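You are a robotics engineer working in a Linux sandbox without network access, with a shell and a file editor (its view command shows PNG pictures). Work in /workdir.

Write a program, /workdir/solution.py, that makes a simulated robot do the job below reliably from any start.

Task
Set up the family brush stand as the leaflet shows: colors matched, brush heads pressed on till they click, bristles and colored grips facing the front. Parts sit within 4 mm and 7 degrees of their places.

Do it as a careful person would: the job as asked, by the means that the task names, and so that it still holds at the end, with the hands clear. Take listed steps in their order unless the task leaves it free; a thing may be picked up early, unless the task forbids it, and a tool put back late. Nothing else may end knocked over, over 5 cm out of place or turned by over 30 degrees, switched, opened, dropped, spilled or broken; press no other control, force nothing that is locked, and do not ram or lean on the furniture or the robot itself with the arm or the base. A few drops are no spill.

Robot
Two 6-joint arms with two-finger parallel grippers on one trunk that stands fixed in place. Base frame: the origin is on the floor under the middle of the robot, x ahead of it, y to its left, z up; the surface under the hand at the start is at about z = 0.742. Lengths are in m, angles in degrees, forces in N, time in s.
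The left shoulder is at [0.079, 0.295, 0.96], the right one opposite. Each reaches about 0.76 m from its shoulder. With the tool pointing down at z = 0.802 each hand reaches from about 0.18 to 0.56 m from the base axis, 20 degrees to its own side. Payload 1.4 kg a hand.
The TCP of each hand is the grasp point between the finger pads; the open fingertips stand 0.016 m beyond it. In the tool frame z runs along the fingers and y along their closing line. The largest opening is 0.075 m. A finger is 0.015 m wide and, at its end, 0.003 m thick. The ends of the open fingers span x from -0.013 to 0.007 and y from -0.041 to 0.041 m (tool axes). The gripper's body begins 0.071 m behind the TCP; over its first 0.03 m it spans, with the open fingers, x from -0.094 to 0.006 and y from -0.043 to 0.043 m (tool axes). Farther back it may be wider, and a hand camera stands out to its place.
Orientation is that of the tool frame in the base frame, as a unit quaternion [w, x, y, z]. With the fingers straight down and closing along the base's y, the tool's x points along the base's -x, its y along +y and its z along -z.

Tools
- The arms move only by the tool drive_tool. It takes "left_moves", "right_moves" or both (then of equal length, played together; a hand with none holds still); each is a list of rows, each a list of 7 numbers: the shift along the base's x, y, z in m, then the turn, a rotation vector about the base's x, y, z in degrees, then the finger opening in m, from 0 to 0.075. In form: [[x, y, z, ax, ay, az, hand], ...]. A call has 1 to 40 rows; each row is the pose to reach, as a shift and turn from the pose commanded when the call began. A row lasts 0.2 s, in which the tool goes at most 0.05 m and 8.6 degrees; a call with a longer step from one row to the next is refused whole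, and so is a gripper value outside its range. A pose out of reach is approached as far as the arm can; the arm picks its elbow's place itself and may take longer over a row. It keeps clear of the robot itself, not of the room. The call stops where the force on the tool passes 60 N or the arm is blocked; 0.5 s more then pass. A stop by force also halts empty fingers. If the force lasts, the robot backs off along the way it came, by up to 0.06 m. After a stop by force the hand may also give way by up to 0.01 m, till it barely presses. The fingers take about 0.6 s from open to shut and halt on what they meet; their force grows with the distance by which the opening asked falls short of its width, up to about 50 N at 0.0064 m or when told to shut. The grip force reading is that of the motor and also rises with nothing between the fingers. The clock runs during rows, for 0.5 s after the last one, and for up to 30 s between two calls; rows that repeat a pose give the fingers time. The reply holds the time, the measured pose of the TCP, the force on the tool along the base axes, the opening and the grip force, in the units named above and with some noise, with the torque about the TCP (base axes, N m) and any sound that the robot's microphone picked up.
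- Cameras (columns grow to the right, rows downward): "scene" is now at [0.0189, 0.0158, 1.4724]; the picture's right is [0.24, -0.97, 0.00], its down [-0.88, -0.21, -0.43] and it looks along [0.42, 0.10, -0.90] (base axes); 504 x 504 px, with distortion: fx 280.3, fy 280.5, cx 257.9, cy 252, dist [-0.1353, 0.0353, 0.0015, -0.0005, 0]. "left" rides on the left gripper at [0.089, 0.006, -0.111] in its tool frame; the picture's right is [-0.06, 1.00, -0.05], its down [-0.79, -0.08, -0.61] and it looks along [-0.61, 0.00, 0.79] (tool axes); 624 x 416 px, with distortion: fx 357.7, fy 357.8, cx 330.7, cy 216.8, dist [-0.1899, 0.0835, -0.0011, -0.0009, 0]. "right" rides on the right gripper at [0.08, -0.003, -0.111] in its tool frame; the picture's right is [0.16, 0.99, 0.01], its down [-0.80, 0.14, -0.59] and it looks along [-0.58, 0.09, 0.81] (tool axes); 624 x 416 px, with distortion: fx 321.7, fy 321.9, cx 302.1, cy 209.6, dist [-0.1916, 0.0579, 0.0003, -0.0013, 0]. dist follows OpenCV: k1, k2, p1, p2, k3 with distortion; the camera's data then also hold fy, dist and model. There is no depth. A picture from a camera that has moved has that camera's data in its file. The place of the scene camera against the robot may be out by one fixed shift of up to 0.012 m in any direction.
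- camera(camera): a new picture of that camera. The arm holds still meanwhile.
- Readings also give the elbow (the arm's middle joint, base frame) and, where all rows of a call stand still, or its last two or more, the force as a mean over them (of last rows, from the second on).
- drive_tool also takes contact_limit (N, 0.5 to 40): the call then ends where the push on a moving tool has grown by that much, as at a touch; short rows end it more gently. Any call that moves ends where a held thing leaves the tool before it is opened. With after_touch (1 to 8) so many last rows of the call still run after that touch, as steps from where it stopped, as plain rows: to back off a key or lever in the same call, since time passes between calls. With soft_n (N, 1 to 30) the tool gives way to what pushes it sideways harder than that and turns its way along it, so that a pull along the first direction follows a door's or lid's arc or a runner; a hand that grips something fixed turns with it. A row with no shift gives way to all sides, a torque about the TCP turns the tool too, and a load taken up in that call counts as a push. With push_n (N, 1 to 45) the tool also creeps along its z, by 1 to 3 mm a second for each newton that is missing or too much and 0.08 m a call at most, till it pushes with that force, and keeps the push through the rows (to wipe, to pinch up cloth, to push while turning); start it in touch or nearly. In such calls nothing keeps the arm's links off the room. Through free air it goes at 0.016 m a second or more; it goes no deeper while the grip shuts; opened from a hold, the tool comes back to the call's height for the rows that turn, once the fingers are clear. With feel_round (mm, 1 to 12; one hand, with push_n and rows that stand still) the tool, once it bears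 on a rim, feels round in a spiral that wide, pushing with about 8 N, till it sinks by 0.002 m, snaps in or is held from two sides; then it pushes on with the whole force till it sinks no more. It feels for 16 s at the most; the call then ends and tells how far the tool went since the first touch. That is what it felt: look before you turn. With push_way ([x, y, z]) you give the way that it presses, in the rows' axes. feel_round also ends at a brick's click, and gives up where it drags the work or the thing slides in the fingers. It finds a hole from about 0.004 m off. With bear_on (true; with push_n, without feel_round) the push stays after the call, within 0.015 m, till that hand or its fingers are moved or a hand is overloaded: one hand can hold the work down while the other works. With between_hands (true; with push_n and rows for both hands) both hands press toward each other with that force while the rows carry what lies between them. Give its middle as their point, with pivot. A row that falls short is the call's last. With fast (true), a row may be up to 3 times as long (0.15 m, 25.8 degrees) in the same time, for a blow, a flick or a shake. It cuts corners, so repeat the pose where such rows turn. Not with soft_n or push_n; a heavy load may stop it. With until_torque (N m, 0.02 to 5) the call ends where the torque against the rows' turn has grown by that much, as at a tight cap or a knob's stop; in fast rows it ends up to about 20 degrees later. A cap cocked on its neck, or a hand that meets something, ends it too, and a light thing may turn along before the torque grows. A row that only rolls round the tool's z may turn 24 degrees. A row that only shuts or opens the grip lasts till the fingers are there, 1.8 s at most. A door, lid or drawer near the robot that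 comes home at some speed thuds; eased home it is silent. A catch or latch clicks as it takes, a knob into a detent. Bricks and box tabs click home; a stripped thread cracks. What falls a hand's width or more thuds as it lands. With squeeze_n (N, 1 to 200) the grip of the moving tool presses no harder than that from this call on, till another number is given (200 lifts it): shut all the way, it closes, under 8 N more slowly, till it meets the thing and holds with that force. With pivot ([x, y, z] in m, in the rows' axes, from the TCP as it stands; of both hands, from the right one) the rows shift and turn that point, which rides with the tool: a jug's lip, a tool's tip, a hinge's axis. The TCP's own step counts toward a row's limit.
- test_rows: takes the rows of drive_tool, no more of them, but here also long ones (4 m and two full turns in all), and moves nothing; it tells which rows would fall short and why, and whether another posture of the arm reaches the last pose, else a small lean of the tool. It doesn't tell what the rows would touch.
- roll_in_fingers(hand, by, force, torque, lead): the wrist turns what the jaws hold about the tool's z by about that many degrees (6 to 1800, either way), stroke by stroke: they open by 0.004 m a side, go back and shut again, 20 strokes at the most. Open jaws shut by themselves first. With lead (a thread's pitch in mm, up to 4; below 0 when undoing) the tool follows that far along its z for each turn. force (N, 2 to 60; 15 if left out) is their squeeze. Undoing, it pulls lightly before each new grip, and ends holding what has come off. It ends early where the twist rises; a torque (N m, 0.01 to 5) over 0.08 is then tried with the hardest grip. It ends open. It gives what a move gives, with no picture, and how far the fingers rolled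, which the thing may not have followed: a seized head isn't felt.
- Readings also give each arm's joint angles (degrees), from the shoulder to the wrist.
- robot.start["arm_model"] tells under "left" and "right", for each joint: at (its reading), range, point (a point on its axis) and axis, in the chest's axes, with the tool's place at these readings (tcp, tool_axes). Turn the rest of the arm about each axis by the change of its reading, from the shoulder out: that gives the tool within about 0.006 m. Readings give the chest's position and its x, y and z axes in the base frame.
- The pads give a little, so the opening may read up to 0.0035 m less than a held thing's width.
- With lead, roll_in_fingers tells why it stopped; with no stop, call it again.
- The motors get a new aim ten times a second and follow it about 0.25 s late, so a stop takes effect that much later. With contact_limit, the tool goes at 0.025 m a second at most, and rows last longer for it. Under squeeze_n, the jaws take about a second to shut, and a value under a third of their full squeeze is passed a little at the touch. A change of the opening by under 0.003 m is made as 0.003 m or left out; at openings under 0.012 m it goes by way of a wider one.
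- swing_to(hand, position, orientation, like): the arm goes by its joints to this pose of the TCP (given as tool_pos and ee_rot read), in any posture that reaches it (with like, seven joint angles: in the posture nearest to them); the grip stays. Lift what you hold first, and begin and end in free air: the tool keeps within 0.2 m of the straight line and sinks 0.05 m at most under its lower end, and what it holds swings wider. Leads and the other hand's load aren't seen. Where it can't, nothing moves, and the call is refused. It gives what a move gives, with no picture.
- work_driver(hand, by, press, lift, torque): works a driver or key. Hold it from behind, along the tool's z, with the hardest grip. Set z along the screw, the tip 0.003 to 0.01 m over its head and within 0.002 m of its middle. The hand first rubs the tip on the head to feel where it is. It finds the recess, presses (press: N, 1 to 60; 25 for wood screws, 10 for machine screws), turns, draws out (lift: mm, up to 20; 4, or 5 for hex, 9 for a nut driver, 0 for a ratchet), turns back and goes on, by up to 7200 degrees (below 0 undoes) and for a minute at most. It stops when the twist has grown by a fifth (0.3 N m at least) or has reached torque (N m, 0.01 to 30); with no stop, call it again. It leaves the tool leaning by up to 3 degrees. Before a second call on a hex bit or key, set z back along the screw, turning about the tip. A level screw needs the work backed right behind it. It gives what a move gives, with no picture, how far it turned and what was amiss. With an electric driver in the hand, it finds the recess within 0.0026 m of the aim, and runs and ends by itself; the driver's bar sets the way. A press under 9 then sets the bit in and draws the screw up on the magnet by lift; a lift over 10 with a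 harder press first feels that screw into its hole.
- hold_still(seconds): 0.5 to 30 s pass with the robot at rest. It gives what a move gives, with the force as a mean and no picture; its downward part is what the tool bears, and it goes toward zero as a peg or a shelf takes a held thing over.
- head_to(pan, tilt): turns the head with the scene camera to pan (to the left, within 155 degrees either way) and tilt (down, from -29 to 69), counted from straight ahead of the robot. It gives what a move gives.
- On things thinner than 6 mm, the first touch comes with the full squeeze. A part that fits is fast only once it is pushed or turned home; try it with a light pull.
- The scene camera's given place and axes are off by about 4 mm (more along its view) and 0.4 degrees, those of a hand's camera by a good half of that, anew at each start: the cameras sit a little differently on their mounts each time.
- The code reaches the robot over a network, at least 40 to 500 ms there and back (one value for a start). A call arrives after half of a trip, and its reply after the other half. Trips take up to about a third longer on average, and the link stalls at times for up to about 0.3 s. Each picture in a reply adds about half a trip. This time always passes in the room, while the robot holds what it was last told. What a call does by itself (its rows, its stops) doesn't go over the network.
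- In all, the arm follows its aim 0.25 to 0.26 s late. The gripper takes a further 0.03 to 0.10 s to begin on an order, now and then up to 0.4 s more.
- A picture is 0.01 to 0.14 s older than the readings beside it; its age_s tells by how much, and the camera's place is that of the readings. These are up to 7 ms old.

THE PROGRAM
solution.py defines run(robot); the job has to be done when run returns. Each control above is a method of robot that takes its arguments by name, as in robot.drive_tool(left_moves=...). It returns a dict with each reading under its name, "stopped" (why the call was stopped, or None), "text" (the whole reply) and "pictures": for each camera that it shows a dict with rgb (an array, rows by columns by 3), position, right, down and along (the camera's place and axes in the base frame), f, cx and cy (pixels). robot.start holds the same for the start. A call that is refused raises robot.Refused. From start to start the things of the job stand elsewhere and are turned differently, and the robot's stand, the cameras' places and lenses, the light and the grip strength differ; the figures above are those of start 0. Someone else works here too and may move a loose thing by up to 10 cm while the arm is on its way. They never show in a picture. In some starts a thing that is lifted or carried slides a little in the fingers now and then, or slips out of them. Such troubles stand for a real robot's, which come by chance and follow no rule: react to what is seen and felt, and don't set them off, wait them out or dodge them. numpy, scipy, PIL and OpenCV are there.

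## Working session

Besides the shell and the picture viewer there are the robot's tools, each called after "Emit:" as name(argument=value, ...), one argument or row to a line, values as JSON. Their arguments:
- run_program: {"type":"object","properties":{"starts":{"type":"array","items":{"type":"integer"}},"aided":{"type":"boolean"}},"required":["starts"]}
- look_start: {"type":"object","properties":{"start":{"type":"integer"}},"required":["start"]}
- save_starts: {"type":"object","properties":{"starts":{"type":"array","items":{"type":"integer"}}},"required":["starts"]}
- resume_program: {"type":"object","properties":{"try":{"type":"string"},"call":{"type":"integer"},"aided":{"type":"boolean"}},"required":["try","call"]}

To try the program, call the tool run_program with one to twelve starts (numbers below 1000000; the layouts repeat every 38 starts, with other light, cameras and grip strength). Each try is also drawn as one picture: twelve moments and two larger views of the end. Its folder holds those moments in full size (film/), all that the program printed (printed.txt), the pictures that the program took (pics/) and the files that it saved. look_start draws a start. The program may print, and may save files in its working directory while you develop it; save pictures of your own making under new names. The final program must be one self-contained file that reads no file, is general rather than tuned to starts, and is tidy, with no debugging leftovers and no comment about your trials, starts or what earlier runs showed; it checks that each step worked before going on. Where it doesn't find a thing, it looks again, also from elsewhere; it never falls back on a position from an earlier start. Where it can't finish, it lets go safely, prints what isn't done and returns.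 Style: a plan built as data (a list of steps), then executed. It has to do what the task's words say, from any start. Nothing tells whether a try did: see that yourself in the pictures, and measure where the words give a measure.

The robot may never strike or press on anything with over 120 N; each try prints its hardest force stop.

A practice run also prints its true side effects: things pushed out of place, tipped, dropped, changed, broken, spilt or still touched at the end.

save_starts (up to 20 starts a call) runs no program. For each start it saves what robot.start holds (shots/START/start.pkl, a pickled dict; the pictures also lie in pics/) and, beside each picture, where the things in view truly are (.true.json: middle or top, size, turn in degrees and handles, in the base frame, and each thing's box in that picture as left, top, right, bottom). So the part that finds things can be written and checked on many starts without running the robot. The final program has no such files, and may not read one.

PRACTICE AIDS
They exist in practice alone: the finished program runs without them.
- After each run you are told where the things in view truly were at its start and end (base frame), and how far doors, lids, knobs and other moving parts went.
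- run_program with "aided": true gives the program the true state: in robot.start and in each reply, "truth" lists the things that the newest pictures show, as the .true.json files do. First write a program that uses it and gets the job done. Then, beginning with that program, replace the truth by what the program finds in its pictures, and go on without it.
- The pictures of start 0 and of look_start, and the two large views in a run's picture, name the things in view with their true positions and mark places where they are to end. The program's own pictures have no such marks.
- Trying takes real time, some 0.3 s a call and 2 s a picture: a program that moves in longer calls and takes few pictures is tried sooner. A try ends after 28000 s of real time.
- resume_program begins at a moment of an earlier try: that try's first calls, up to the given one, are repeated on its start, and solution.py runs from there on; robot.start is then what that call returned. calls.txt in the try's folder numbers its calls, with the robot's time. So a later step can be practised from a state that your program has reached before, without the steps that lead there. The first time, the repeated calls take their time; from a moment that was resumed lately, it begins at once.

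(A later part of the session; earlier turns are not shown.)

```bash
cd /workdir; cat src/p6_arm.py src/p7_world.py tmp/dev.py tmp/e5.py
```

```text
# ---------------------------------------------------------------- the arms

STIFFNESS = np.array([80, 80, 80, 10, 10, 10]) * RAD
DRAG = np.array([0.3, 1.1, 0.9, 0.85, 0.6, 0.55])
PULSE_START = np.array([0.5, 2.2, 1.6, 1.4, 0.9, 0.9])
PULSE_GAIN = np.array([0.5, 0.75, 0.6, 0.5, 0.4, 0.4])
PULSE_SCATTER = np.array([0.08, 0.25, 0.2, 0.1, 0.1, 0.1])
SLACK = np.array([0.08, 0.1, 0.12, 0.2, 0.15, 0.15, 0.5, 0.5, 0.5])
SUBSETS = [np.array([k >> j & 1 for j in range(6)], bool) for k in range(1, 64)]


class Slipped(Trouble):
    """The held thing has left the fingers."""


class Arm:
    """Moves one arm, with its joints' friction and its calibration taken into account."""

    def __init__(self, robot, state, side):
        self.robot, self.state, self.side = robot, state, side
        self.errors = state.add([1, 1.5, 1.5, 3, 1.5, 1.5] + [0, 0.06, 0.15, 0.4, 0.6, 0] + [0.03] * 6 + [0.3] * 6,
                                [0] * 12 + [-0.11, -0.055, -0.01, -0.02, -0.04, -0.04] + [0] * 6).reshape(4, 6)
        self.footing = state.add([9, 3, 6, 0.3, 0.6, 0], [0, 0, 0, 0, -0.9, 0])
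        self.slack = state.add(SLACK)
        self.q, self.held, self.sounds = None, None, []
        self.bias, self.pulses = np.zeros(6), np.array([PULSE_START, PULSE_START])
        self.listen(robot.start)
        self.command, self.opening = self.q.copy(), min(self.gap, 75)
        self.camera = Camera(state, side, robot.start['pictures'][side], self)

    def listen(self, reply):
        """Takes in the readings of a reply."""
        told = pose(np.array(reply[self.side + '_tool_pos']) * 1000, from_quaternion(reply[self.side + '_ee_rot']))
        reckoned = links(self.side, np.delete(reply[self.side + '_joint angles'], 2))[-1]
        self.note(nudge(told, difference(reckoned, told) * [0, 0, 0, 0.5, 0.5, 0.5]))
        self.gap = reply[self.side + '_finger_gap'] * 1000
        self.reply = reply

    def note(self, read):
        q = joint_angles(self.side, read)
        if self.q is not None:
            self.state.fade(self.slack, SLACK, np.exp(-norm(q - self.q) / 30))
        self.read, self.q = read, q
        self.torques = gravity_torques(self.side, links(self.side, q))

    def causes(self, q, torques, lead=0.0):
        """What the joints' errors are proportional to: one, load, play and angle."""
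        return np.array([np.ones(6), torques, np.tanh(2 * lead / DRAG), (q - [30, 20, 90, 50, 90, 0]) / 60])

    def bend(self, causes):
        return (self.state.x[self.errors] * causes).sum(0) + self.state.x[self.slack[:6]]

    def floor(self):
        """The shift and tilt of the whole arm."""
        twist = self.state.x[self.footing] + np.r_[self.state.x[self.slack[6:]], 0, 0, 0]
        return nudge(pose(shoulder(self.side)), twist) @ pose(-shoulder(self.side))

    def present_causes(self):
        return self.causes(self.q, self.torques, self.command - self.bias - self.q)

    def pose(self):
        """Where the tool truly is."""
        return self.floor() @ links(self.side, self.q + self.bend(self.present_causes()))[-1]

    def twists(self, point):
        return joint_twists(self.side, links(self.side, self.q + self.bend(self.present_causes())),
                            carry(inverse(self.floor()), point))

    def rows(self):
        place, pick = self.pose()[:3, 3], self.state.pick
        twists = self.twists(place)
        return (pick(self.errors.ravel(), np.hstack([twists * cause for cause in self.present_causes()]))
                + pick(self.footing, lever(place - shoulder(self.side)))
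                + pick(self.slack, np.c_[twists, np.eye(6)[:, :3]]))

    def solve(self, tool):
        """The joint readings at which the tool truly has this pose."""
        q = joint_angles(self.side, inverse(self.floor()) @ tool)
        return q - self.bend(self.causes(q, gravity_torques(self.side, links(self.side, q))))

    def send(self, commands, opening=None, **options):
        """Plays a list of joint commands, one row each."""
        self.opening = self.opening if opening is None else float(np.clip(opening, 0, 75))
        path = [self.command]
        for q in commands:
            q = np.clip(q, LOWEST - [0, 0, 5, 0, 0, 0], HIGHEST)
            step = difference(links(self.side, q)[-1], links(self.side, path[-1])[-1])
            path += list(np.linspace(path[-1], q, int(max(norm(step[:3]) / 42, norm(step[3:]) / 7.5)) + 2)[1:])
        for first in range(1, len(path), 40):
            start, chunk = links(self.side, self.command)[-1], path[first:first + 40]
            rows = [[*map(float, difference(tool, start) * [1e-3, 1e-3, 1e-3, 1, 1, 1]), self.opening / 1000]
                    for tool in links(self.side, chunk)[-1]]
            self.listen(self.robot.drive_tool(**{self.side + '_moves': rows}, **options))
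            self.command = chunk[-1]
            self.sounds += [line for line in self.reply['text'].splitlines() if 'click' in line]
            if self.reply['stopped']:
                reason = self.reply['stopped']
                self.resume()
                raise (Slipped if self.held else Trouble)(f'the {self.side} arm was stopped: {reason}')

    def resume(self):
        """Sets the commanded pose to where the arm is."""
        self.command = self.q.copy()
        self.listen(self.robot.swing_to(hand=self.side, position=[float(x) for x in self.read[:3, 3] / 1000],
                                        orientation=to_quaternion(self.read),
                                        like=self.reply[self.side + '_joint angles']))

    def follow(self, path, speed=100.0, push=np.zeros(6), opening=None):
        """Goes through the joint angles of path. Each command leads its joint by what friction holds it back."""
        steps = [self.q]
        for q in path:
            twist = difference(links(self.side, q)[-1], links(self.side, steps[-1])[-1])
            count = int(max(norm(twist[:3]), 5 * norm(twist[3:])) / (0.2 * speed)) + 1
            steps += list(np.linspace(steps[-1], q, count + 1)[1:])
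        steps = np.array(steps)
        ahead = steps[np.minimum(np.arange(len(steps)) + 2, len(steps) - 1)] - steps[np.maximum(np.arange(len(steps)) - 6, 0)]
        leads = DRAG * np.clip(ahead / 0.25, -1, 1)
        commands = steps + self.bias + leads + np.outer(np.linspace(0, 1, len(steps)), push)
        self.send([*commands, commands[-1]], opening)
        clear = np.abs(ahead[-1]) > 1
        if not push.any():
            self.bias += 0.25 * clear * np.clip(steps[-1] - self.q, -0.6, 0.6)

    def line(self, tool):
        """Joint angles along the straight way to a pose."""
        start = self.pose()
        twist = difference(tool, start)
        count = int(max(norm(twist[:3]) / 15, norm(twist[3:]) / 4)) + 1
        path = [self.solve(nudge(start, twist * k / count)) for k in range(1, count + 1)]
        if joint_margin(np.array(path)).min() < -2:
            raise Trouble('out of reach')
        return path

    def glide(self, tool, speed=40.0, force=0.0):
        """Goes straight to a pose and presses down there with force (N)."""
        self.follow(self.line(tool), speed, self.pressing(force))

    def pressing(self, force):
        return -force * self.twists(self.pose()[:3, 3])[2] / RAD / 1000 / STIFFNESS

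    def relax(self):
        self.send([self.q + self.bias])

    def settle(self, goal, tolerances, point=np.eye(4), tries=10):
        """Brings a frame that rides on the tool to goal, with short pulses that break the joints' friction."""
        weights = 1 / np.asarray(tolerances, float)
        for _ in range(tries):
            frame = self.pose() @ point
            error = difference(goal, frame) * weights
            if norm(error) < 1:
                return True
            self.pulse(self.best_step(self.twists(frame[:3, 3]) * weights[:, None], error))
        return norm(difference(goal, self.pose() @ point) * weights) < 1

    @staticmethod
    def best_step(twists, error):
        """The step of the joints that is likely to leave the least error. Coarse joints stay out if they can."""
        best, least = None, np.inf
        for chosen in SUBSETS:
            effects, step = (twists[:, chosen] ** 2).sum(0), np.zeros(6)
            step[chosen] = np.linalg.solve(twists[:, chosen].T @ twists[:, chosen] + np.diag(0.01 * effects),
                                           twists[:, chosen].T @ error)
            cost = norm(twists @ step - error) ** 2 + effects @ (0.5 * PULSE_SCATTER ** 2 + 0.01 * step ** 2)[chosen]
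            if cost < least:
                best, least = step, cost
        return best

    def pulse(self, step):
        way, before = np.sign(step), self.q
        side, small = (way > 0).astype(int), np.abs(step) < 0.6
        rest = before + step + self.bias
        peak = before + self.bias + way * self.pulses[side, range(6)] + step / PULSE_GAIN
        if small.all():
            self.send([rest, peak, rest])
        else:
            lead = rest + way * DRAG
            self.send([np.where(small, rest, lead)] * 2 + [np.where(small, peak, lead), rest])
        shortfall = np.clip(way * (before + step - self.q), -0.4, 0.4)
        self.pulses[side, range(6)] += 0.6 * small * shortfall / PULSE_GAIN
        self.pulses = np.clip(self.pulses, 0.4 * PULSE_START, 1.9 * PULSE_START)

    def grip(self, opening, squeeze=None):
        self.send([self.command] * 2, opening, **({'squeeze_n': squeeze} if squeeze else {}))


# ---------------------------------------------------------------- the world

RANKS = ('stand', 'tray', 'handle', 'cup', 'saucer', 'floss', 'head', 'ring')


class World:
    """The robot and what it knows of the things on the table."""

    def __init__(self, robot):
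        self.robot, self.state, self.random = robot, Filter(), np.random.default_rng(0)
        self.arms = {side: Arm(robot, self.state, side) for side in SIDES}
        self.overview = Camera(self.state, 'scene', robot.start['pictures']['scene'])
        self.table_slot = self.state.add([8], 742)
        self.things = []

    def add(self, kind, colour=None, name=None):
        self.things.append(Thing(self.state, kind, colour, name))
        return self.things[-1]

    def located(self):
        return sorted((t for t in self.things if t.base is not None), key=lambda t: RANKS.index(t.kind))

    def table(self):
        return self.state.x[self.table_slot[0]]

    def rest(self, thing, height, sigma):
        """Tells the filter how high the thing's origin is over the table."""
        rows = thing.rows()[2:3] - self.state.pick(self.table_slot)
        self.state.tell(rows, [self.table() + height - thing.pose()[2, 3]], [sigma])

    def shoot(self, camera):
        return camera.receive(self.robot.camera(camera=camera.name)['pictures'][camera.name])

    def screens(self, camera, thing):
        """The solids that may hide the thing from the camera."""
        back, result = inverse(camera.pose()), []
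        place = (back @ thing.pose())[:3, 3]
        for other in self.located():
            frame = back @ other.pose()
            near = norm(frame[:3, 3] - place * np.clip(frame[:3, 3] @ place / (place @ place), 0, 1))
            if other is not thing and other.kind != 'tray' and near < 330:
                result += [(solid, frame) for solid in other.solids if isinstance(solid, Solid)]
        return result

    def match(self, picture, thing, extra=np.zeros(6)):
        camera = picture.camera
        view, rows = camera.view(thing)
        axes = both(camera.pose() if not thing.holder else inverse(thing.holder.pose()) @ camera.pose())
        covariance = self.state.covariance(rows) + axes.T @ np.diag(np.square(extra)) @ axes
        solids = [s for s in thing.solids if thing.facing_known or isinstance(s, Solid)]
        return Match(picture, solids, view, covariance, self.screens(camera, thing), self.random)

    def absorb(self, picture, thing, match):
        state, (start, _) = self.state, picture.camera.view(thing)
        x, P = state.x.copy(), state.P
        for _ in range(2):
            view, rows = picture.camera.view(thing)
            curved = difference(view, start) - rows @ (state.x - x)
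            state.x, state.P = x, P
            state.update(rows, match.information, match.pull - match.information @ curved)

    def study(self, picture):
        """Fits everything that the picture should show. Returns the match for each such thing."""
        matches = {}
        for thing in self.located():
            view = picture.camera.view(thing)[0]
            middle = carry(view, [0, 0, thing.solids[0].high[2] / 2])
            if middle[2] < 0.3 * norm(middle) or picture.camera.arm and norm(middle) > 600:
                continue
            match = self.match(picture, thing)
            if match.count >= 14:
                match.good = match.quality > 0.5 and match.surprise < 30 and match.score > 0.5
                if match.good:
                    self.absorb(picture, thing, match)
                matches[thing] = match
        return matches


import sys, pickle, time
np.set_printoptions(precision=2, suppress=True, linewidth=220)
class Spy:
    def __init__(s, robot):
        s.r=robot; s.start=robot.start; s.Refused=robot.Refused; s.log=[('start',{},robot.start)]; s.truth={}; s.keep(robot.start)
    def keep(s,o):
        s.now=o.get('truth',[])
    def __getattr__(s,name):
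        def call(**kw):
            o=getattr(s.r,name)(**kw); s.log.append((name,kw,o)); s.keep(o); return o
        return call
    def dump(s): pickle.dump(s.log,open('calls.pkl','wb'))
KIND={'stand':'stand','tray':'tray','handle':'handle','head':'head','ring':'ring','saucer':'saucer','cup':'cup','box':'floss'}
def true_pose(t):
    k=KIND.get(t['name'].split()[-1]); T=pose(np.r_[t['centre'][:2],t['foot_top_z'][0]]*1000)@turn(2,t['yaw'])
    return T@shift(0,1.5) if k=='head' else T
def from_truth(w,truth,noise=3):
    for t in truth:
        k=KIND.get(t['name'].split()[-1])
        if not k or 'size' not in t: continue
        c=t['name'].split()[0]; th=w.add(k,c if c in COLOURS else None); T=true_pose(t); th.true=t; th.facing_known=True
        lv=0.03 if k in('stand','tray') else 0.2
        th.put(T,[noise,noise,20,lv,lv,2])
        z0=[x for x in truth if 'stand' in x['name']][0]['foot_top_z'][0]
        w.state.x[w.table_slot]=z0*1000
        w.rest(th,round((t['foot_top_z'][0]-z0)*250)*4,0.1)
def lookat(target,dist,az,pitch,lift=0.2):
    R=aim(az,pitch); ax=unit(R[:3,:3]@(np.array([-0.6,0,0.8])+lift*np.array([0.8,0,0.6])))
    return pose(np.array(target)-dist*ax-R[:3,:3]@[83,0,-110],R[:3,:3])
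def overlay(w,pic,matches,name=None,S=2):
    im=cv2.resize(pic.rgb[...,::-1].astype(np.uint8),None,fx=S,fy=S,interpolation=cv2.INTER_CUBIC)
    cs,_=cv2.findContours(cv2.resize(pic.blocked,None,fx=S,fy=S).astype(np.uint8),cv2.RETR_LIST,cv2.CHAIN_APPROX_SIMPLE); cv2.drawContours(im,cs,-1,(0,255,255),1)
    for t,m in matches.items():
        if hasattr(m,'outline'):
            for u in m.outline.lay(m.view)[0]: cv2.circle(im,tuple(int(k) for k in ((u+.5)*S-.5)*8),8,(255,0,255) if m.good else (0,0,255),-1,cv2.LINE_AA,3)
    if pic.camera.arm: im=im[::-1,::-1].copy()
    if name: cv2.putText(im,name,(5,25),0,0.8,(0,255,255),2); cv2.imwrite(name+'.jpg',im,[1,88])
    return im
def brief(ms): return ' '.join(f"{t.name.replace(' ','')}{'' if m.good else '!'}({m.count},{m.quality:.2f},{m.score:.2f},{m.surprise:.0f})" for t,m in ms.items())
def run(robot):
    sys.stdout=open('out.txt','w',buffering=1); robot=Spy(robot); w=World(robot); from_truth(w,robot.start['truth']); st=w.located()[0]
    def look(a):
        t=time.process_time(); p=w.shoot(a.camera); ms=w.study(p); n=len(robot.log)-1; overlay(w,p,ms,f'o{n:03d}'); print(n,a.side,f'{time.process_time()-t:.1f}s',brief(ms))
    for s,a in w.arms.items():
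        a.follow([a.solve(pose([310,330*SIDES[s],1010])@aim(0,25)),a.solve(pose([300,420*SIDES[s],1020])@aim(20*SIDES[s],25))],150)
    robot.head_to(pan=3,tilt=58); p=w.shoot(w.overview); ms=w.study(p); overlay(w,p,ms,'scene',3); print(brief(ms))
    for s,a in w.arms.items():
        c=st.pose()[:3,3]; tr=[t for t in w.things if t.kind=='tray' and (t.pose()[1,3]>100)==(s=='left')][0].pose()[:3,3]
        k=0
        for tgt,d,daz,pitch in ((c,400,0,20),(c,350,30,30),(c,350,-30,15),(tr,380,0,5),(tr,380,35,15),(tr,380,-35,15),(c,320,0,10)):
            T=lookat(tgt,d,heading(tgt-shoulder(s))+daz,pitch); T[2,3]=max(T[2,3],w.table()+215)
            if joint_margin(a.solve(T))<3: print('skip',a.solve(T)); continue
            a.follow([a.solve(T)],150,opening=[75,50,30,16,0,40,75][k]); k+=1; a.send([a.command]*2)
            print('   err',difference(T,a.pose()),a.bias); look(a)
        for k in range(3):
            T=a.pose(); T[:3,3]+=w.random.normal(size=3)*[8,8,3]; n=len(robot.log)
            ok=a.settle(T,[0.4,0.4,2,1,1,1],tries=15); print('settle',ok,len(robot.log)-n,difference(T,a.pose()),a.pulses.ravel()); look(a); print('   after look',difference(T,a.pose()))
            T=shift(z=-15)@T; a.glide(T,20); print('   glide',difference(T,a.pose())); T=shift(z=15)@T; a.glide(T,20); print('   glide',difference(T,a.pose()))
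        a.resume(); print('resume',difference(T,a.pose()))
        a.follow([a.solve(pose([300,420*SIDES[s],1020])@aim(20*SIDES[s],25))],150)
        print(w.state.x[a.errors],w.state.x[a.footing],w.state.x[a.camera.slots])
    for t in w.things: print(t.name,difference(t.pose(),true_pose(t.true)))
    robot.dump()
```

```bash
cd /workdir; ls runs/012_start1 runs/012_start1/pics | head -120; cut -c1-420 runs/012_start1/out.txt | head -70; cat tmp/mont.py tmp/truth.py tmp/fitshape.py tmp/shapes0.py
```

```text
runs/012_start1:
calls.pkl
calls.txt
film
film.png
o007.jpg
o010.jpg
o013.jpg
o016.jpg
o019.jpg
o022.jpg
o025.jpg
o041.jpg
o059.jpg
o077.jpg
o084.jpg
o087.jpg
o090.jpg
o093.jpg
o096.jpg
o112.jpg
o130.jpg
o137.jpg
out.txt
pics
printed.txt
scene.jpg
solution.py

runs/012_start1/pics:
000_left.json
000_left.png
000_right.json
000_right.png
000_scene.json
000_scene.png
005_scene.json
005_scene.png
008_left.json
008_left.png
012_left.json
012_left.png
017_left.json
017_left.png
021_left.json
021_left.png
024_left.json
024_left.png
029_left.json
029_left.png
033_left.json
033_left.png
053_left.json
053_left.png
075_left.json
075_left.png
098_left.json
098_left.png
107_right.json
107_right.png
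110_right.json
110_right.png
114_right.json
114_right.png
117_right.json
117_right.png
121_right.json
121_right.png
139_right.json
139_right.png
160_right.json
160_right.png
168_right.json
168_right.png
stand(219,0.82,0.82,0) tray(121,0.77,1.21,2) tray(139,0.76,1.29,5) pinkhandle!(71,0.70,0.44,1) bluehandle!(71,0.66,0.43,4) greenhandle(73,0.77,0.53,1) cup(43,0.72,0.66,0) saucer(51,0.76,0.62,0) floss(21,0.81,0.69,1) head(35,0.80,0.55,0) head!(36,0.97,0.49,0) head!(35,0.46,0.19,1) pinkring(32,0.66,0.59,0) bluering(32,0.72,1.08,0) greenring(32,0.66,0.69,0)
   err [ 0.46 -2.04  2.29 -0.29 -0.57 -0.28] [-0.05  0.05 -0.16  0.08 -0.02  0.08]
7 left 0.4s stand(545,0.77,1.00,5) tray(129,0.97,1.01,5) tray(236,0.80,0.96,13) bluehandle(38,0.58,0.71,6) greenhandle(170,0.88,0.83,13) cup(41,1.00,0.79,12) saucer!(104,0.42,1.12,0) head(58,0.81,1.08,5) head(56,0.89,0.98,1) head(52,0.83,0.99,1) pinkring(34,0.68,1.09,6) bluering(37,0.68,1.29,4) greenring(34,0.68,0.83,4)
   err [-0.53 -1.16  1.18 -0.16 -0.17 -0.3 ] [-0.04 -0.03 -0.13  0.05  0.08  0.19]
10 left 0.3s stand(558,0.57,0.83,2) tray(123,0.60,0.90,4) tray(114,0.91,0.93,2) pinkhandle!(46,0.57,0.42,15) bluehandle(115,0.63,0.56,16) greenhandle(151,0.70,0.67,1) cup(29,0.83,0.78,0) head(62,0.84,0.98,2) head(36,0.89,1.18,4) pinkring(39,0.79,1.05,4) bluering(43,0.91,1.60,5)
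   err [ 1.68 -0.23 -1.29 -0.19  0.02 -0.02] [-0.03  0.08 -0.24  0.12  0.01  0.04]
13 left 0.2s stand(564,0.63,0.78,1) tray!(25,0.48,0.70,1) tray(237,0.68,0.89,4) greenhandle!(78,0.55,0.32,5) saucer(95,0.55,1.08,0) head(55,0.76,0.93,6) head(57,0.74,0.83,5) pinkring(34,0.71,0.89,0) bluering(36,0.75,1.17,0)
   err [ 1.72  2.75 -0.21  0.01 -0.55  0.38] [-0.13  0.08 -0.22  0.12 -0.05  0.07]
16 left 0.2s stand(462,0.73,0.98,2) tray(276,0.73,1.18,9) pinkhandle(106,0.57,0.80,8) bluehandle!(111,0.22,0.32,1) greenhandle!(61,0.49,0.48,1) cup!(129,0.98,0.79,32) floss(60,0.88,0.81,3)
   err [-0.26 -2.07 -0.83  0.3   0.02 -0.46] [-0.01  0.04 -0.18  0.06  0.06  0.21]
19 left 0.2s stand(360,0.71,0.96,1) tray(331,0.78,0.96,5) pinkhandle!(38,0.18,0.48,1) bluehandle(80,0.66,0.72,0) greenhandle(160,0.52,0.74,5) cup(131,0.97,0.75,20) floss(35,0.83,0.83,1)
   err [-0.2   1.4   0.01 -0.06  0.11  0.16] [-0.04  0.04 -0.18  0.06  0.01  0.06]
22 left 0.2s stand(290,0.80,0.87,2) tray(338,0.58,1.02,5) pinkhandle!(119,0.14,0.24,0) bluehandle!(96,0.33,0.11,14) greenhandle(147,0.54,0.60,6) cup(125,0.91,0.72,13) floss!(72,0.46,0.87,19)
   err [ 2.    0.82 -0.4   0.01 -0.09  0.16] [-0.08  0.13 -0.31  0.09  0.05  0.15]
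25 left 0.2s stand(538,0.75,0.85,2) tray(76,0.72,0.93,6) tray(201,0.59,1.01,2) greenhandle(103,0.87,1.00,5) saucer!(112,0.42,1.14,0) head(58,0.79,1.06,0) head(63,0.79,1.02,1) head(56,0.88,1.01,2) pinkring(36,0.69,0.98,1) bluering(38,0.76,1.44,1) greenring(33,0.76,1.01,2)
settle False 15 [ 0.15 -0.17 -0.02 -0.96 -1.58 -0.64] [0.42 2.2  1.6  1.49 0.83 1.09 0.5  2.2  1.6  1.43 0.48 0.36]
41 left 0.2s stand(599,0.68,0.88,1) tray(96,0.69,0.82,0) tray(189,0.72,0.98,2) bluehandle!(30,0.43,0.70,0) greenhandle(127,0.83,0.98,5) saucer!(92,0.43,1.16,0) head(58,0.83,1.03,3) head(63,0.79,1.01,1) head(56,0.84,0.92,1) pinkring(35,0.69,1.03,0) bluering(38,0.74,1.40,0) greenring(33,0.79,0.94,1)
   after look [ 0.05  0.18  0.25 -0.91 -1.63 -0.53]
   glide [ 0.46  1.58  4.29 -0.04 -0.69  0.11]
   glide [ 0.55  0.87  0.95 -0.08 -0.49  0.07]
settle False 15 [0.45 0.59 1.95 0.11 2.08 0.1 ] [0.42 2.53 1.6  1.27 0.88 1.04 0.5  1.95 1.6  1.09 0.46 0.37]
59 left 0.2s stand(548,0.73,0.87,0) tray(74,0.78,0.99,8) tray(181,0.76,0.97,4) greenhandle(118,0.82,0.94,8) saucer!(79,0.49,1.15,1) head(58,0.81,1.04,1) head(63,0.76,1.04,0) head(55,0.84,0.97,0) pinkring(35,0.69,0.99,0) bluering(38,0.76,1.40,0) greenring(33,0.73,1.01,1)
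   after look [0.61 0.35 1.4  0.16 2.05 0.24]
   glide [ 1.67  1.29 -1.91  0.16  0.2   0.31]
   glide [-0.65  1.55 -1.18  0.02  0.05  0.14]
settle False 15 [-0.13  0.06  2.12  0.95  1.   -0.18] [0.23 2.82 1.6  1.08 0.98 1.2  0.5  1.8  1.6  0.83 0.5  0.42]
77 left 0.2s stand(632,0.69,0.93,1) tray(67,0.63,0.80,1) tray(181,0.82,1.02,2) greenhandle(90,0.92,1.11,4) saucer!(73,0.44,1.22,0) head(58,0.83,1.04,0) head(63,0.79,1.02,0) head(55,0.84,0.95,1) pinkring(37,0.73,1.04,0) bluering(38,0.76,1.39,0) greenring(34,0.76,0.99,0)
   after look [-0.35  0.78  2.3   1.06  0.85 -0.05]
   glide [-0.69 -0.87 -0.86 -0.14  0.24 -0.1 ]
   glide [-0.97 -1.21 -1.44 -0.05  0.32 -0.23]
resume [-0.79 -1.52 -1.25 -0.06  0.34 -0.27]
[[-0.86  0.38  0.34 -0.05 -2.62  1.23]
 [ 0.    0.04  0.03  0.14  0.22  0.  ]
 [-0.12 -0.05 -0.01 -0.03 -0.04 -0.04]
 [ 0.08  0.1   0.07 -0.07 -0.25  0.02]] [-0.79  1.84  1.33  0.1  -1.26  0.  ] [-1.48  0.78  3.75 -0.02  0.42 -0.13]
   err [ 5.11 -3.58  2.13  0.33 -0.36 -0.56] [-0.05  0.08 -0.11  0.07  0.11  0.08]
84 right 0.3s stand(480,0.90,1.33,1) tray(166,0.56,0.59,8) tray(20,1.00,0.93,8) pinkhandle!(24,0.17,0.17,0) cup(83,0.70,0.69,8)
   err [-4.91  0.09 -3.65 -0.34  1.31  0.47] [ 0.01  0.2  -0.22  0.07 -0.04 -0.07]
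87 right 0.2s stand(401,0.88,1.33,3) tray(130,0.72,0.84,11) greenhandle!(20,0.40,0.37,0) cup(74,0.66,0.77,0)
skip [47.68 66.43 13.01 87.02 97.28 34.49]
   err [ 4.   -0.01  1.82  0.21 -1.51 -0.38] [ 0.01  0.07 -0.16  0.07  0.02  0.05]
90 right 0.2s stand(297,0.89,1.20,2) tray(242,0.88,1.19,2) saucer!(131,0.48,0.96,4) head!(57,0.42,0.86,12) head!(40,0.33,0.68,4) head!(50,0.20,0.17,0) pinkring!(38,0.34,0.83,0) bluering!(37,0.24,1.26,0) greenring!(39,0.31,0.37,1)
   err [-0.37 -0.62  1.06  0.19 -0.09  0.14] [-0.02  0.   -0.11  0.05 -0.1  -0.1 ]
93 right 0.1s tray(312,0.84,1.02,4) saucer!(128,0.42,0.84,3) head!(56,0.29,0.65,15) head!(62,0.26,0.16,2) pinkring!(39,0.26,0.67,0) greenring!(41,0.17,0.17,0)
   err [ 0.96  0.49 -0.01 -0.1  -0.48 -0.1 ] [ 0.02  0.   -0.11  0.05  0.05  0.05]
96 right 0.2s stand(339,0.78,1.15,1) tray(264,0.69,0.85,15) saucer(135,0.78,1.18,11) head(55,0.82,1.11,4) head(55,0.78,1.14,19) pinkring(38,0.82,1.58,2) bluering(38,0.89,1.61,3) greenring(37,0.70,0.98,4)
skip [41.8  67.57 13.35 88.   88.55 -0.53]
settle False 15 [-0.   -0.11  1.03 -0.64  1.12 -0.25] [0.63 2.1  1.6  1.42 1.   1.04 0.39 1.88 1.6  1.18 1.28 1.16]
112 right 0.2s stand(351,0.75,1.17,1) tray(270,0.73,0.83,1) saucer(134,0.81,1.18,3) head(55,0.84,1.07,1) head!(14,0.50,0.27,0) head(55,0.80,1.18,2) pinkring(38,0.82,1.59,2) bluering(38,0.92,1.60,1) greenring(37,0.86,1.04,3)
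   after look [ 0.21 -0.22  1.52 -0.67  1.1  -0.32]
   glide [-0.49 -0.56  0.32 -0.02 -0.04 -0.1 ]
   glide [ 1.87  0.7   1.57  0.3  -0.57 -0.14]
settle False 15 [-0.43 -1.05 -1.16  0.41 -0.65  0.05] [0.63 2.1  1.6  1.04 0.88 0.95 0.39 1.88 1.6  1.16 0.99 1.05]
130 right 0.2s stand(335,0.78,1.12,1) tray(267,0.69,0.83,2) saucer(134,0.90,1.19,1) head(55,0.87,1.02,1) head!(19,0.47,0.41,0) head(55,0.78,1.12,1) pinkring(38,0.89,1.63,2) bluering(38,0.92,1.59,1) greenring(37,0.86,1.04,2)
   after look [-0.58 -1.   -0.64  0.37 -0.67  0.02]
   glide [ 0.18 -0.43 -0.36 -0.1   0.11  0.01]
   glide [ 0.66  0.44  0.68  0.07 -0.14  0.09]
settle True 4 [ 0.18 -0.21  0.46 -0.52 -0.26  0.1 ] [0.63 2.1  1.6  1.04 0.88 0.95 0.49 1.77 1.6  1.19 1.01 0.98]
137 right 0.2s stand(350,0.76,1.14,3) tray(263,0.62,0.80,4) saucer(133,0.82,1.21,0) head(55,0.84,1.08,0) head(55,0.85,1.16,2) pinkring(38,0.92,1.58,1) bluering(38,0.92,1.62,0) greenring(37,0.89,1.09,1)
   after look [ 0.21  0.72  1.03 -0.52 -0.25  0.23]
   glide [-0.51 -0.69  0.04 -0.41 -0.11 -0.03]
   glide [ 0.96  1.43  1.31 -0.25 -0.35  0.08]
resume [ 1.57  0.92  1.19 -0.21 -0.43  0.  ]
[[ 0.11  1.58  0.45 -0.08  0.4   0.72]
 [ 0.    0.01  0.05 -0.12  0.03  0.  ]
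 [-0.11 -0.04 -0.02 -0.02 -0.04 -0.04]
 [ 0.23 -0.02  0.1   0.05 -0.06 -0.02]] [ 0.88 -3.67  4.12  0.05 -1.7   0.  ] [ 0.76  1.07  2.18 -0.29  0.31 -0.03]
stand [-0.1  -0.12 -0.57 -0.07 -0.03  0.03]
pink handle [-6.37 -2.57 -0.48 -0.13 -0.08 -1.42]
pink ring [-0.19 -0.15 -0.68 -0.09 -0.1   0.01]
import cv2, numpy as np, glob, sys
def mont(fs,out,cols=2,flip=True,scale=1):
    ims=[]
    for f in fs:
        im=cv2.imread(f)
        if flip and 'scene' not in f: im=im[::-1,::-1].copy()
        if im.shape[:2]!=(416,624):
            im=cv2.resize(im,(416,416)); im=np.hstack([im,np.zeros((416,208,3),np.uint8)])
        im=cv2.resize(im,None,fx=scale,fy=scale,interpolation=cv2.INTER_CUBIC if scale>1 else cv2.INTER_AREA)
        cv2.putText(im,f.split('/')[-1][:-4],(5,18),0,0.6,(0,255,255),2); ims.append(im)
    while len(ims)%cols: ims.append(ims[0]*0)
    cv2.imwrite(out,np.vstack([np.hstack(ims[r:r+cols]) for r in range(0,len(ims),cols)]))
if __name__=='__main__':
    d=sys.argv[1]; a,b=int(sys.argv[2]),int(sys.argv[3])
    fs=[f for f in sorted(glob.glob(d+'/pics/*.png')) if not f.split('/')[-1].startswith('000')]
    print(len(fs))
    mont(fs[a:b],'tmp/a.png',int(sys.argv[4]) if len(sys.argv)>4 else 2,scale=float(sys.argv[5]) if len(sys.argv)>5 else 1)
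import json,pickle
def truth(i):
    T={}
    for c in ['scene','left','right']:
        for t in json.load(open(f'/workdir/shots/{i}/pics/000_{c}.true.json'))['things']:
            T[(t['name'],tuple(t.get('centre',t.get('top',[0]))))]=t
    return [T[k] for k in sorted(T)]
if __name__=='__main__':
  for i in range(38):
    L=truth(i)
    s=f'{i}: '
    for t in L:
        if 'size' not in t: s+=f' ??{t}'; continue
        n=t['name'].replace('toothbrush ','').replace('brush ','').replace('family ','').replace('rinsing ','').replace('drip ','').replace('gray ','').replace('yellow ','')
        s+=f"{n}({t['centre'][0]:.2f},{t['centre'][1]:.2f},{t['yaw']:.0f}"+(f",tilt{t['tilt']}" if t['tilt'] else '')+') '
    print(s)
import sys,pickle,glob
exec(open('../src/p1_geometry.py').read()+open('../src/p2_shapes.py').read()+open('shapes0.py').read())
from vis1 import Cam,edges,gripmask,draw
from scipy.spatial import cKDTree
np.set_printoptions(precision=2,suppress=True,linewidth=200)
import os
from vis1 import profiles
edges0=edges; GAM=float(os.environ.get('GAM',1))
def edges(c,u,n,reach,mask):
    off,ok,b=edges0(c,u,n,reach,mask)
    if GAM==1: return off,ok,b
    if not hasattr(c,'lin'): c.lin=cv2.GaussianBlur((c.rgb/np.float32(255))**np.float32(GAM),(0,0),0.6)
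    d=np.arange(-1.75,1.76,0.5); p=profiles(c.lin,u+off[:,None]*n,n,np.arange(-2.5,2.51,0.5)); g=norm(p[:,3:]-p[:,:-3]); k=g[:,2:-2].argmax(1)+2; i=np.arange(len(u))
    a,b_,e=g[i,k-1],g[i,k],g[i,k+1]; return off+d[k]+np.clip(0.25*(a-e)/np.minimum(a-2*b_+e,-1e-9),-.4,.4),ok,b
def outl(c,S,T,px=2.5,hide=True):
    eye=carry(inverse(T),c.p); step=px*norm(eye)/c.f[0]; out=[]
    for j,s in enumerate(S):
        r=s.contour(eye,step)
        if hide and len(r):
            Q=r[:,:3]+0.5*r[:,6:9]; ok=np.ones(len(r),bool)
            for o in S: ok&=~o.hides(Q,eye)
            if kind=='handle': ok&=r[:,2]>28
            r=r[ok]
        out.append(np.c_[r,np.full(len(r),j)])
    r=np.vstack(out); W=carry(T,r[:,:3]); u=c.proj(W); t=c.proj(W+.1*r[:,3:6]@T[:3,:3].T)-u; n=unit(t[:,::-1]*[1,-1])
    n*=np.sign(((c.proj(W+.1*r[:,6:9]@T[:3,:3].T)-u)*n).sum(1))[:,None]
    ok=(u[:,0]>3)&(u[:,0]<620)&(u[:,1]>3)&(u[:,1]<412) if hide else np.ones(len(u),bool)
    return r[ok],u[ok],n[ok]
kind=sys.argv[1]; g=dict(GEO[kind]); S=make(kind,g); V=[]
for run in sys.argv[2:]:
    L=pickle.load(open(f'../runs/{run}/log.pkl','rb')); C=[]
    for o in L:
        for k,p in o.get('pictures',{}).items():
            if k!='scene': c=Cam(p); c.p=c.p*1000; c.side=k; c.o=o; C.append(c)
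    M={s:gripmask([c for c in C if c.side==s]) for s in set(c.side for c in C)}
    for c in C:
        c.mask=M[c.side]
        for t in ([c.o['of']] if 'of' in c.o and kind not in('floss','tray') else c.o['truth']):
            if 'size' not in t or not t['name'].endswith(kind if kind!='floss' else 'box'): continue
            T=pose(np.r_[t['centre'][:2],t['foot_top_z'][0]]*1000)@turn(2,t['yaw'])
            if kind=='head': T=T@shift(0,1.5)
            if norm(T[:3,3]-c.p)>(450 if kind=='tray' else 400 if kind=='handle' else 330) or ((T[:3,3]-c.p)@c.R)[2]<0.75*norm(T[:3,3]-c.p): continue
            r,u,n=outl(c,S,T)
            if len(u)<25: continue
            gx=cv2.Sobel(c.img,-1,1,0)/8; gy=cv2.Sobel(c.img,-1,0,1)/8; acc=0
            for a,b in zip(u,n):
                x=[cv2.getRectSubPix(im,(81,81),tuple(map(float,a))) for im in(gx,gy)]; acc=acc+np.minimum(norm(x[0]*b[0]+x[1]*b[1]),15)-0.7*np.minimum(norm(x[0]*b[1]-x[1]*b[0]),15)
            d=np.array(np.unravel_index(cv2.GaussianBlur(acc,(0,0),1.5).argmax(),acc.shape))[::-1]-40; u0=u.mean(0)
            a,b=c.ray([u0,u0+d]); Rr=rotation(np.cross(a,b)/RAD); T=pose(c.p,Rr)@pose(-c.p)@T
            V.append(dict(c=c,T=T,T0=T.copy(),t=t))
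def jac(c,W,n,T):
    u=c.proj(W); g=np.stack([((c.proj(W+e*.01)-u)*n).sum(1)/.01 for e in np.eye(3)],1); return np.c_[g,np.cross(W-T[:3,3],g)*RAD]
PRI=np.diag(1/np.array([6,6,6,2,2,3.])**2)
def fit(v,reaches):
    c=v['c']
    for reach in reaches:
        r,u,n=outl(c,S,v['T']); 
        if len(u)<10: v['q']=0; return
        off,ok,b=edges(c,u,n,reach,c.mask); J=jac(c,carry(v['T'],r[:,:3]),n,v['T']); x=np.zeros(6)
        for k in range(5):
            w=ok/(1+((off-J@x)/max(.4,reach/3))**2)/0.5**2; x=np.linalg.solve(J.T@(J*w[:,None])+PRI,J.T@(w*off)-PRI@difference(v['T'],v['T0']))
        v['T']=nudge(v['T'],x)
    e=off-J@x; v['m']=(u+off[:,None]*n)[ok]; v['j']=r[ok,10]; v['q']=np.mean((np.abs(e)<0.7)&ok); v['e']=np.median(np.abs(e)); v['n']=len(e)
for v in V: fit(v,(6,4,3,2))
keys=[k for k in g if k not in FIXED[kind]]
for it in range(10):
    use=sorted(V,key=lambda v:-v['q'])[:min(40,int(len(V)*.75))]; A=np.zeros((len(keys),)*2); b=np.zeros(len(keys)); Ss=[make(kind,{**g,k:g[k]+0.05}) for k in keys]
    for v in use:
        c=v['c']
        def res(S,T):
            r,u,n=outl(c,S,T,1,False); e=np.zeros(len(v['m']))
            for j in set(v['j']):
                a=v['j']==j; m=r[:,10]==j
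                if m.any(): i=cKDTree(u[m]).query(v['m'][a])[1]; e[a]=((u[m][i]-v['m'][a])*n[m][i]).sum(1)
            return e
        e=res(S,v['T']); Jg=np.array([(res(s,v['T'])-e)/0.05 for s in Ss]).T; Jc=np.array([(res(S,nudge(v['T'],x))-e)/0.05 for x in np.eye(6)*0.05]).T
        w=np.sqrt(1/(1+(e/(1.0 if it<4 else 0.5))**2)*(np.abs(Jg).max(1)<6)*(np.abs(Jc).max(1)<6))/0.5; Jg*=w[:,None]; Jc*=w[:,None]; e=e*w
        K=Jg.T@Jc@np.linalg.inv(Jc.T@Jc+PRI); A+=Jg.T@Jg-K@Jc.T@Jg; b+=Jg.T@e-K@(Jc.T@e+PRI@difference(v['T'],v['T0']))
    d=-np.linalg.solve(A+np.eye(len(keys))*3,b)
    for k,x in zip(keys,d): g[k]+=1.3*x
    S=make(kind,g)
    for v in V: fit(v,(3,2) if it<4 else (2,1.5))
print(kind,len(V),{k:round(float(x),2) for k,x in g.items()},'q',np.median([v['q'] for v in use]),'e',np.median([v['e'] for v in use]))
print('sd',dict(zip(keys,np.sqrt(np.diag(np.linalg.inv(A+np.eye(len(keys))*.01))).round(2).tolist())))
print('yaw err',np.array([wrap(yaw(v['T'])-yaw(v['T0'])) for v in use]).round(0))
ims=[]
for v in sorted(use,key=lambda v:-v['n'])[:12:2]:
    u=outl(v['c'],S,v['T'],4)[1]; m=(u.max(0)+u.min(0))/2; s=560/(np.ptp(u,axis=0).max()+16); Mx=np.array([[-s,0,150+s*m[0]],[0,-s,280+s*m[1]]])
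    if kind not in('handle','head'): s/=1.9; Mx=np.array([[-s,0,150+s*m[0]],[0,-s,150+s*m[1]]])
    im=cv2.warpAffine(v['c'].rgb[...,::-1].copy(),Mx,(300,560 if kind in('handle','head') else 300),flags=cv2.INTER_CUBIC)
    for x in u@Mx[:,:2].T+Mx[:,2]: cv2.circle(im,tuple(int(k) for k in x*8),10,(255,0,255),-1,cv2.LINE_AA,3)
    ims.append(im)
while len(ims)<6: ims.append(ims[0]*0)
cv2.imwrite(f'fit_{kind}.png',np.hstack(ims))
GEO=dict(
 handle=dict(r0=14,z1=105,r2=13.3,z2=120,r3=12,z3=132,r4=10,z4=138,rc=4.5,zc=146,rs=2,zs=164,rt=0.8,zt=168,phi=60,rb=14),
 head=dict(r0=7,z1=22,r2=3.7,z2=36,r3=3.1,zb=67,rd=6.5,yb=3,yf=-3,rb=5,rt=6,yt=-10),
 ring=dict(ro=9,h=8,ri=5.5),
 saucer=dict(ro=28,rb=28,h=15,ri=26,f=3,rf=24),
 cup=dict(rt=27.5,rb=22,h=80,ri=25.5),
 floss=dict(a=9,b=22,h=46,r=3,f=2),
 tray=dict(a=100,b=110,r=10,h=8,w=3,f=4))
FIXED=dict(handle=['zt'],head=['r0'],ring=['ro'],saucer=['ro'],cup=['h'],floss=['h'],tray=['b'])
def make(kind,g,colour=None):
    globals().update({'_':0}); G=type('G',(),g)
    if kind=='handle':
        side=[(G.rb,25),(G.r0,G.z1),(G.r2,G.z2),(G.r3,G.z3),(G.r4,G.z4)]
        return [rod((G.rb,0),*side,colour='white',creases=(6,)),rod((G.rc,G.z4),(G.rc,G.zc),hidden=(1,)),rod((G.rs,G.zc),(G.rs,G.zs),(G.rt,G.zt),hidden=(1,))]+[Stripe([(G.rb,35),(G.r0,G.z1),(G.r2,115)],-90+s*G.phi) for s in(1,-1)]
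    if kind=='head':
        at=shift(z=G.zb)@turn(0,90)
        return [rod((G.r0,0),(G.r0,G.z1),(G.r2,G.z2),(G.r3,G.zb),colour='white'),rod((G.rb,-G.yb),(G.rd,-G.yb+2),(G.rd,-G.yf),colour='white',at=at),rod((G.rt,-G.yf),(G.rt,-G.yt),at=at,hidden=(1,))]
    if kind=='ring': return [Solid([(G.ri-.7,0),(G.ro,0),(G.ro,G.h),(G.ri,G.h)],colour,creases=(2,3),hidden=(0,))]
    if kind=='saucer': return [Solid([(0,0),(G.rb,0),(G.ro,G.h),(G.ri,G.h),(G.rf,G.f),(0,G.f)],'grey',creases=(2,3))]
    if kind=='cup': return [Solid([(0,0),(G.rb,0),(G.rt,G.h),(G.ri,G.h),(G.rb-2,3),(0,3)],'yellow',creases=())]
    if kind=='floss': return [rod((G.r-G.f,0),(G.r,G.f),(G.r,G.h-G.f),(G.r-G.f,G.h),colour='orange',core=(G.a-G.r,G.b-G.r))]
    if kind=='tray': return [Solid([(0,0),(G.r,0),(G.r,G.h),(G.r-G.w,G.h),(G.r-G.w,G.f),(0,G.f)],'teal',core=(G.a-G.r,G.b-G.r))]
```

View /workdir/start0/pics/000_scene.png

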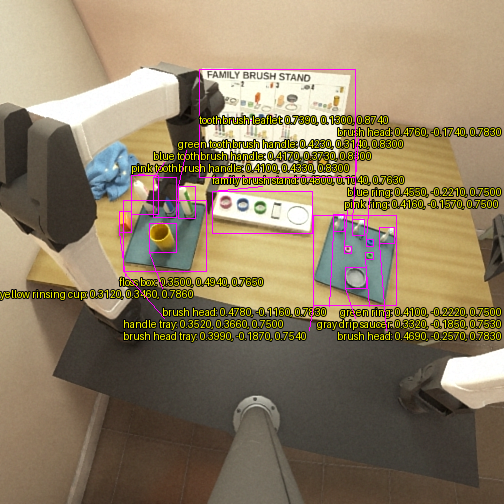

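View /workdir/runs/012_start1/o022.jpg

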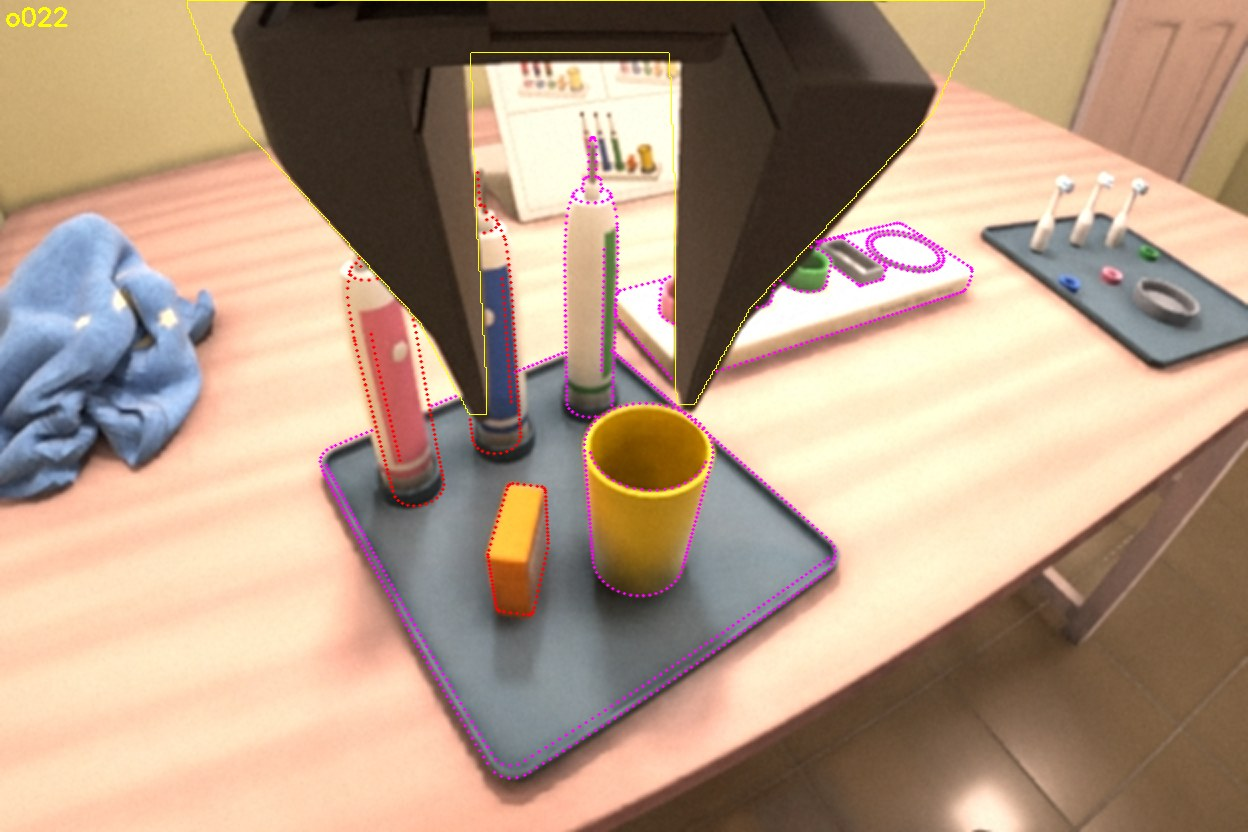

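View /workdir/runs/012_start1/o093.jpg

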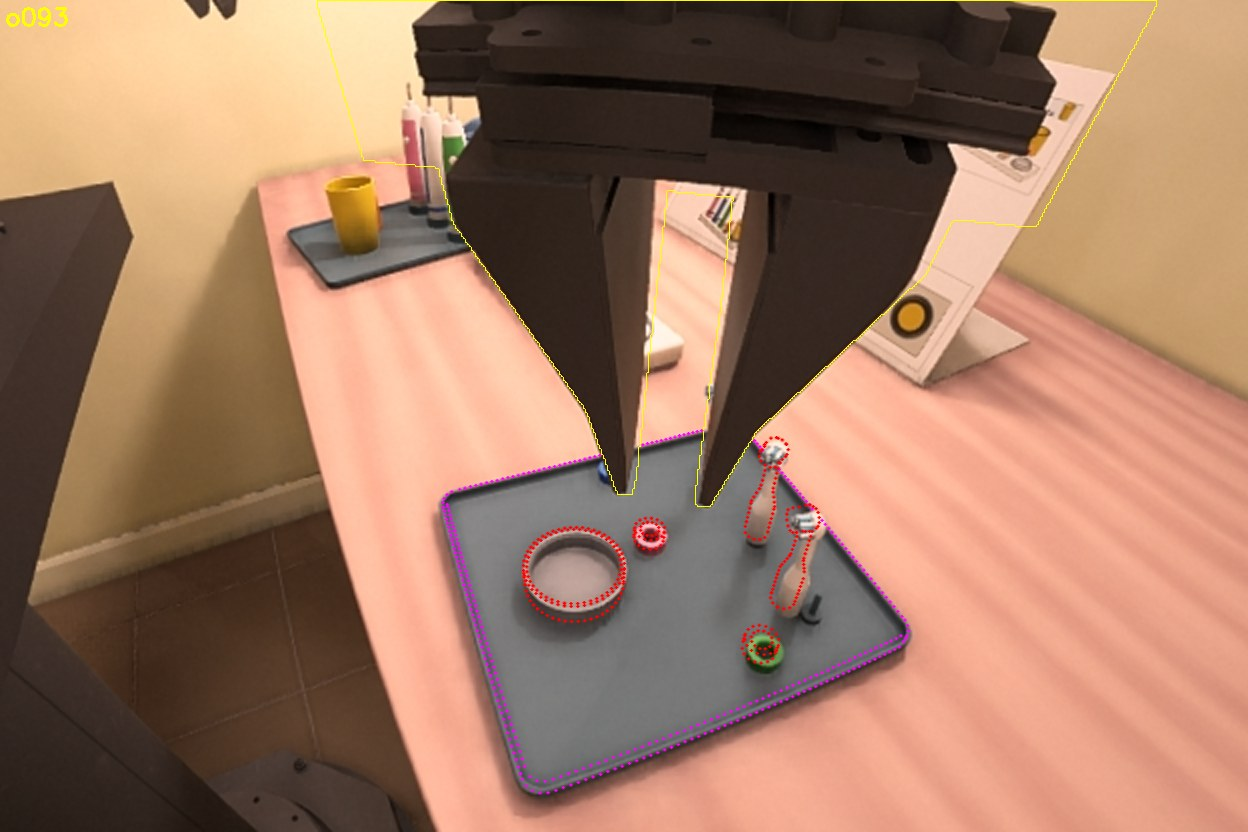

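```bash
cd /workdir; cat > tmp/z1.py <<'E'
import cv2,numpy as np
def g(f,box,s):
    im=cv2.imread(f)[::-1,::-1]; x0,y0,x1,y1=box; im=im[y0:y1,x0:x1]
    im=(255*(im/255.)**0.5).astype(np.uint8)
    return cv2.resize(im,None,fx=s,fy=s,interpolation=cv2.INTER_CUBIC)
a=g('runs/012_start1/pics/114_right.png',(200,60,500,280),2.2); b=g('runs/012_start1/pics/008_left.png',(40,0,340,220),2.2)
cv2.imwrite('tmp/a.png',np.hstack([a,b]))
E
python3 tmp/z1.py; ls runs; ls runs/00[3-9]*/pics | head -5
```

```text
002_start1
004_start0
005_start0
006_start0
006_start11
006_start5
006_start9
007_start0
008_start0
008_start5
009_start0
010_start0
011_start5
012_start1
runs/004_start0/pics:
000_left.json
000_left.png
000_right.json
000_right.png
```

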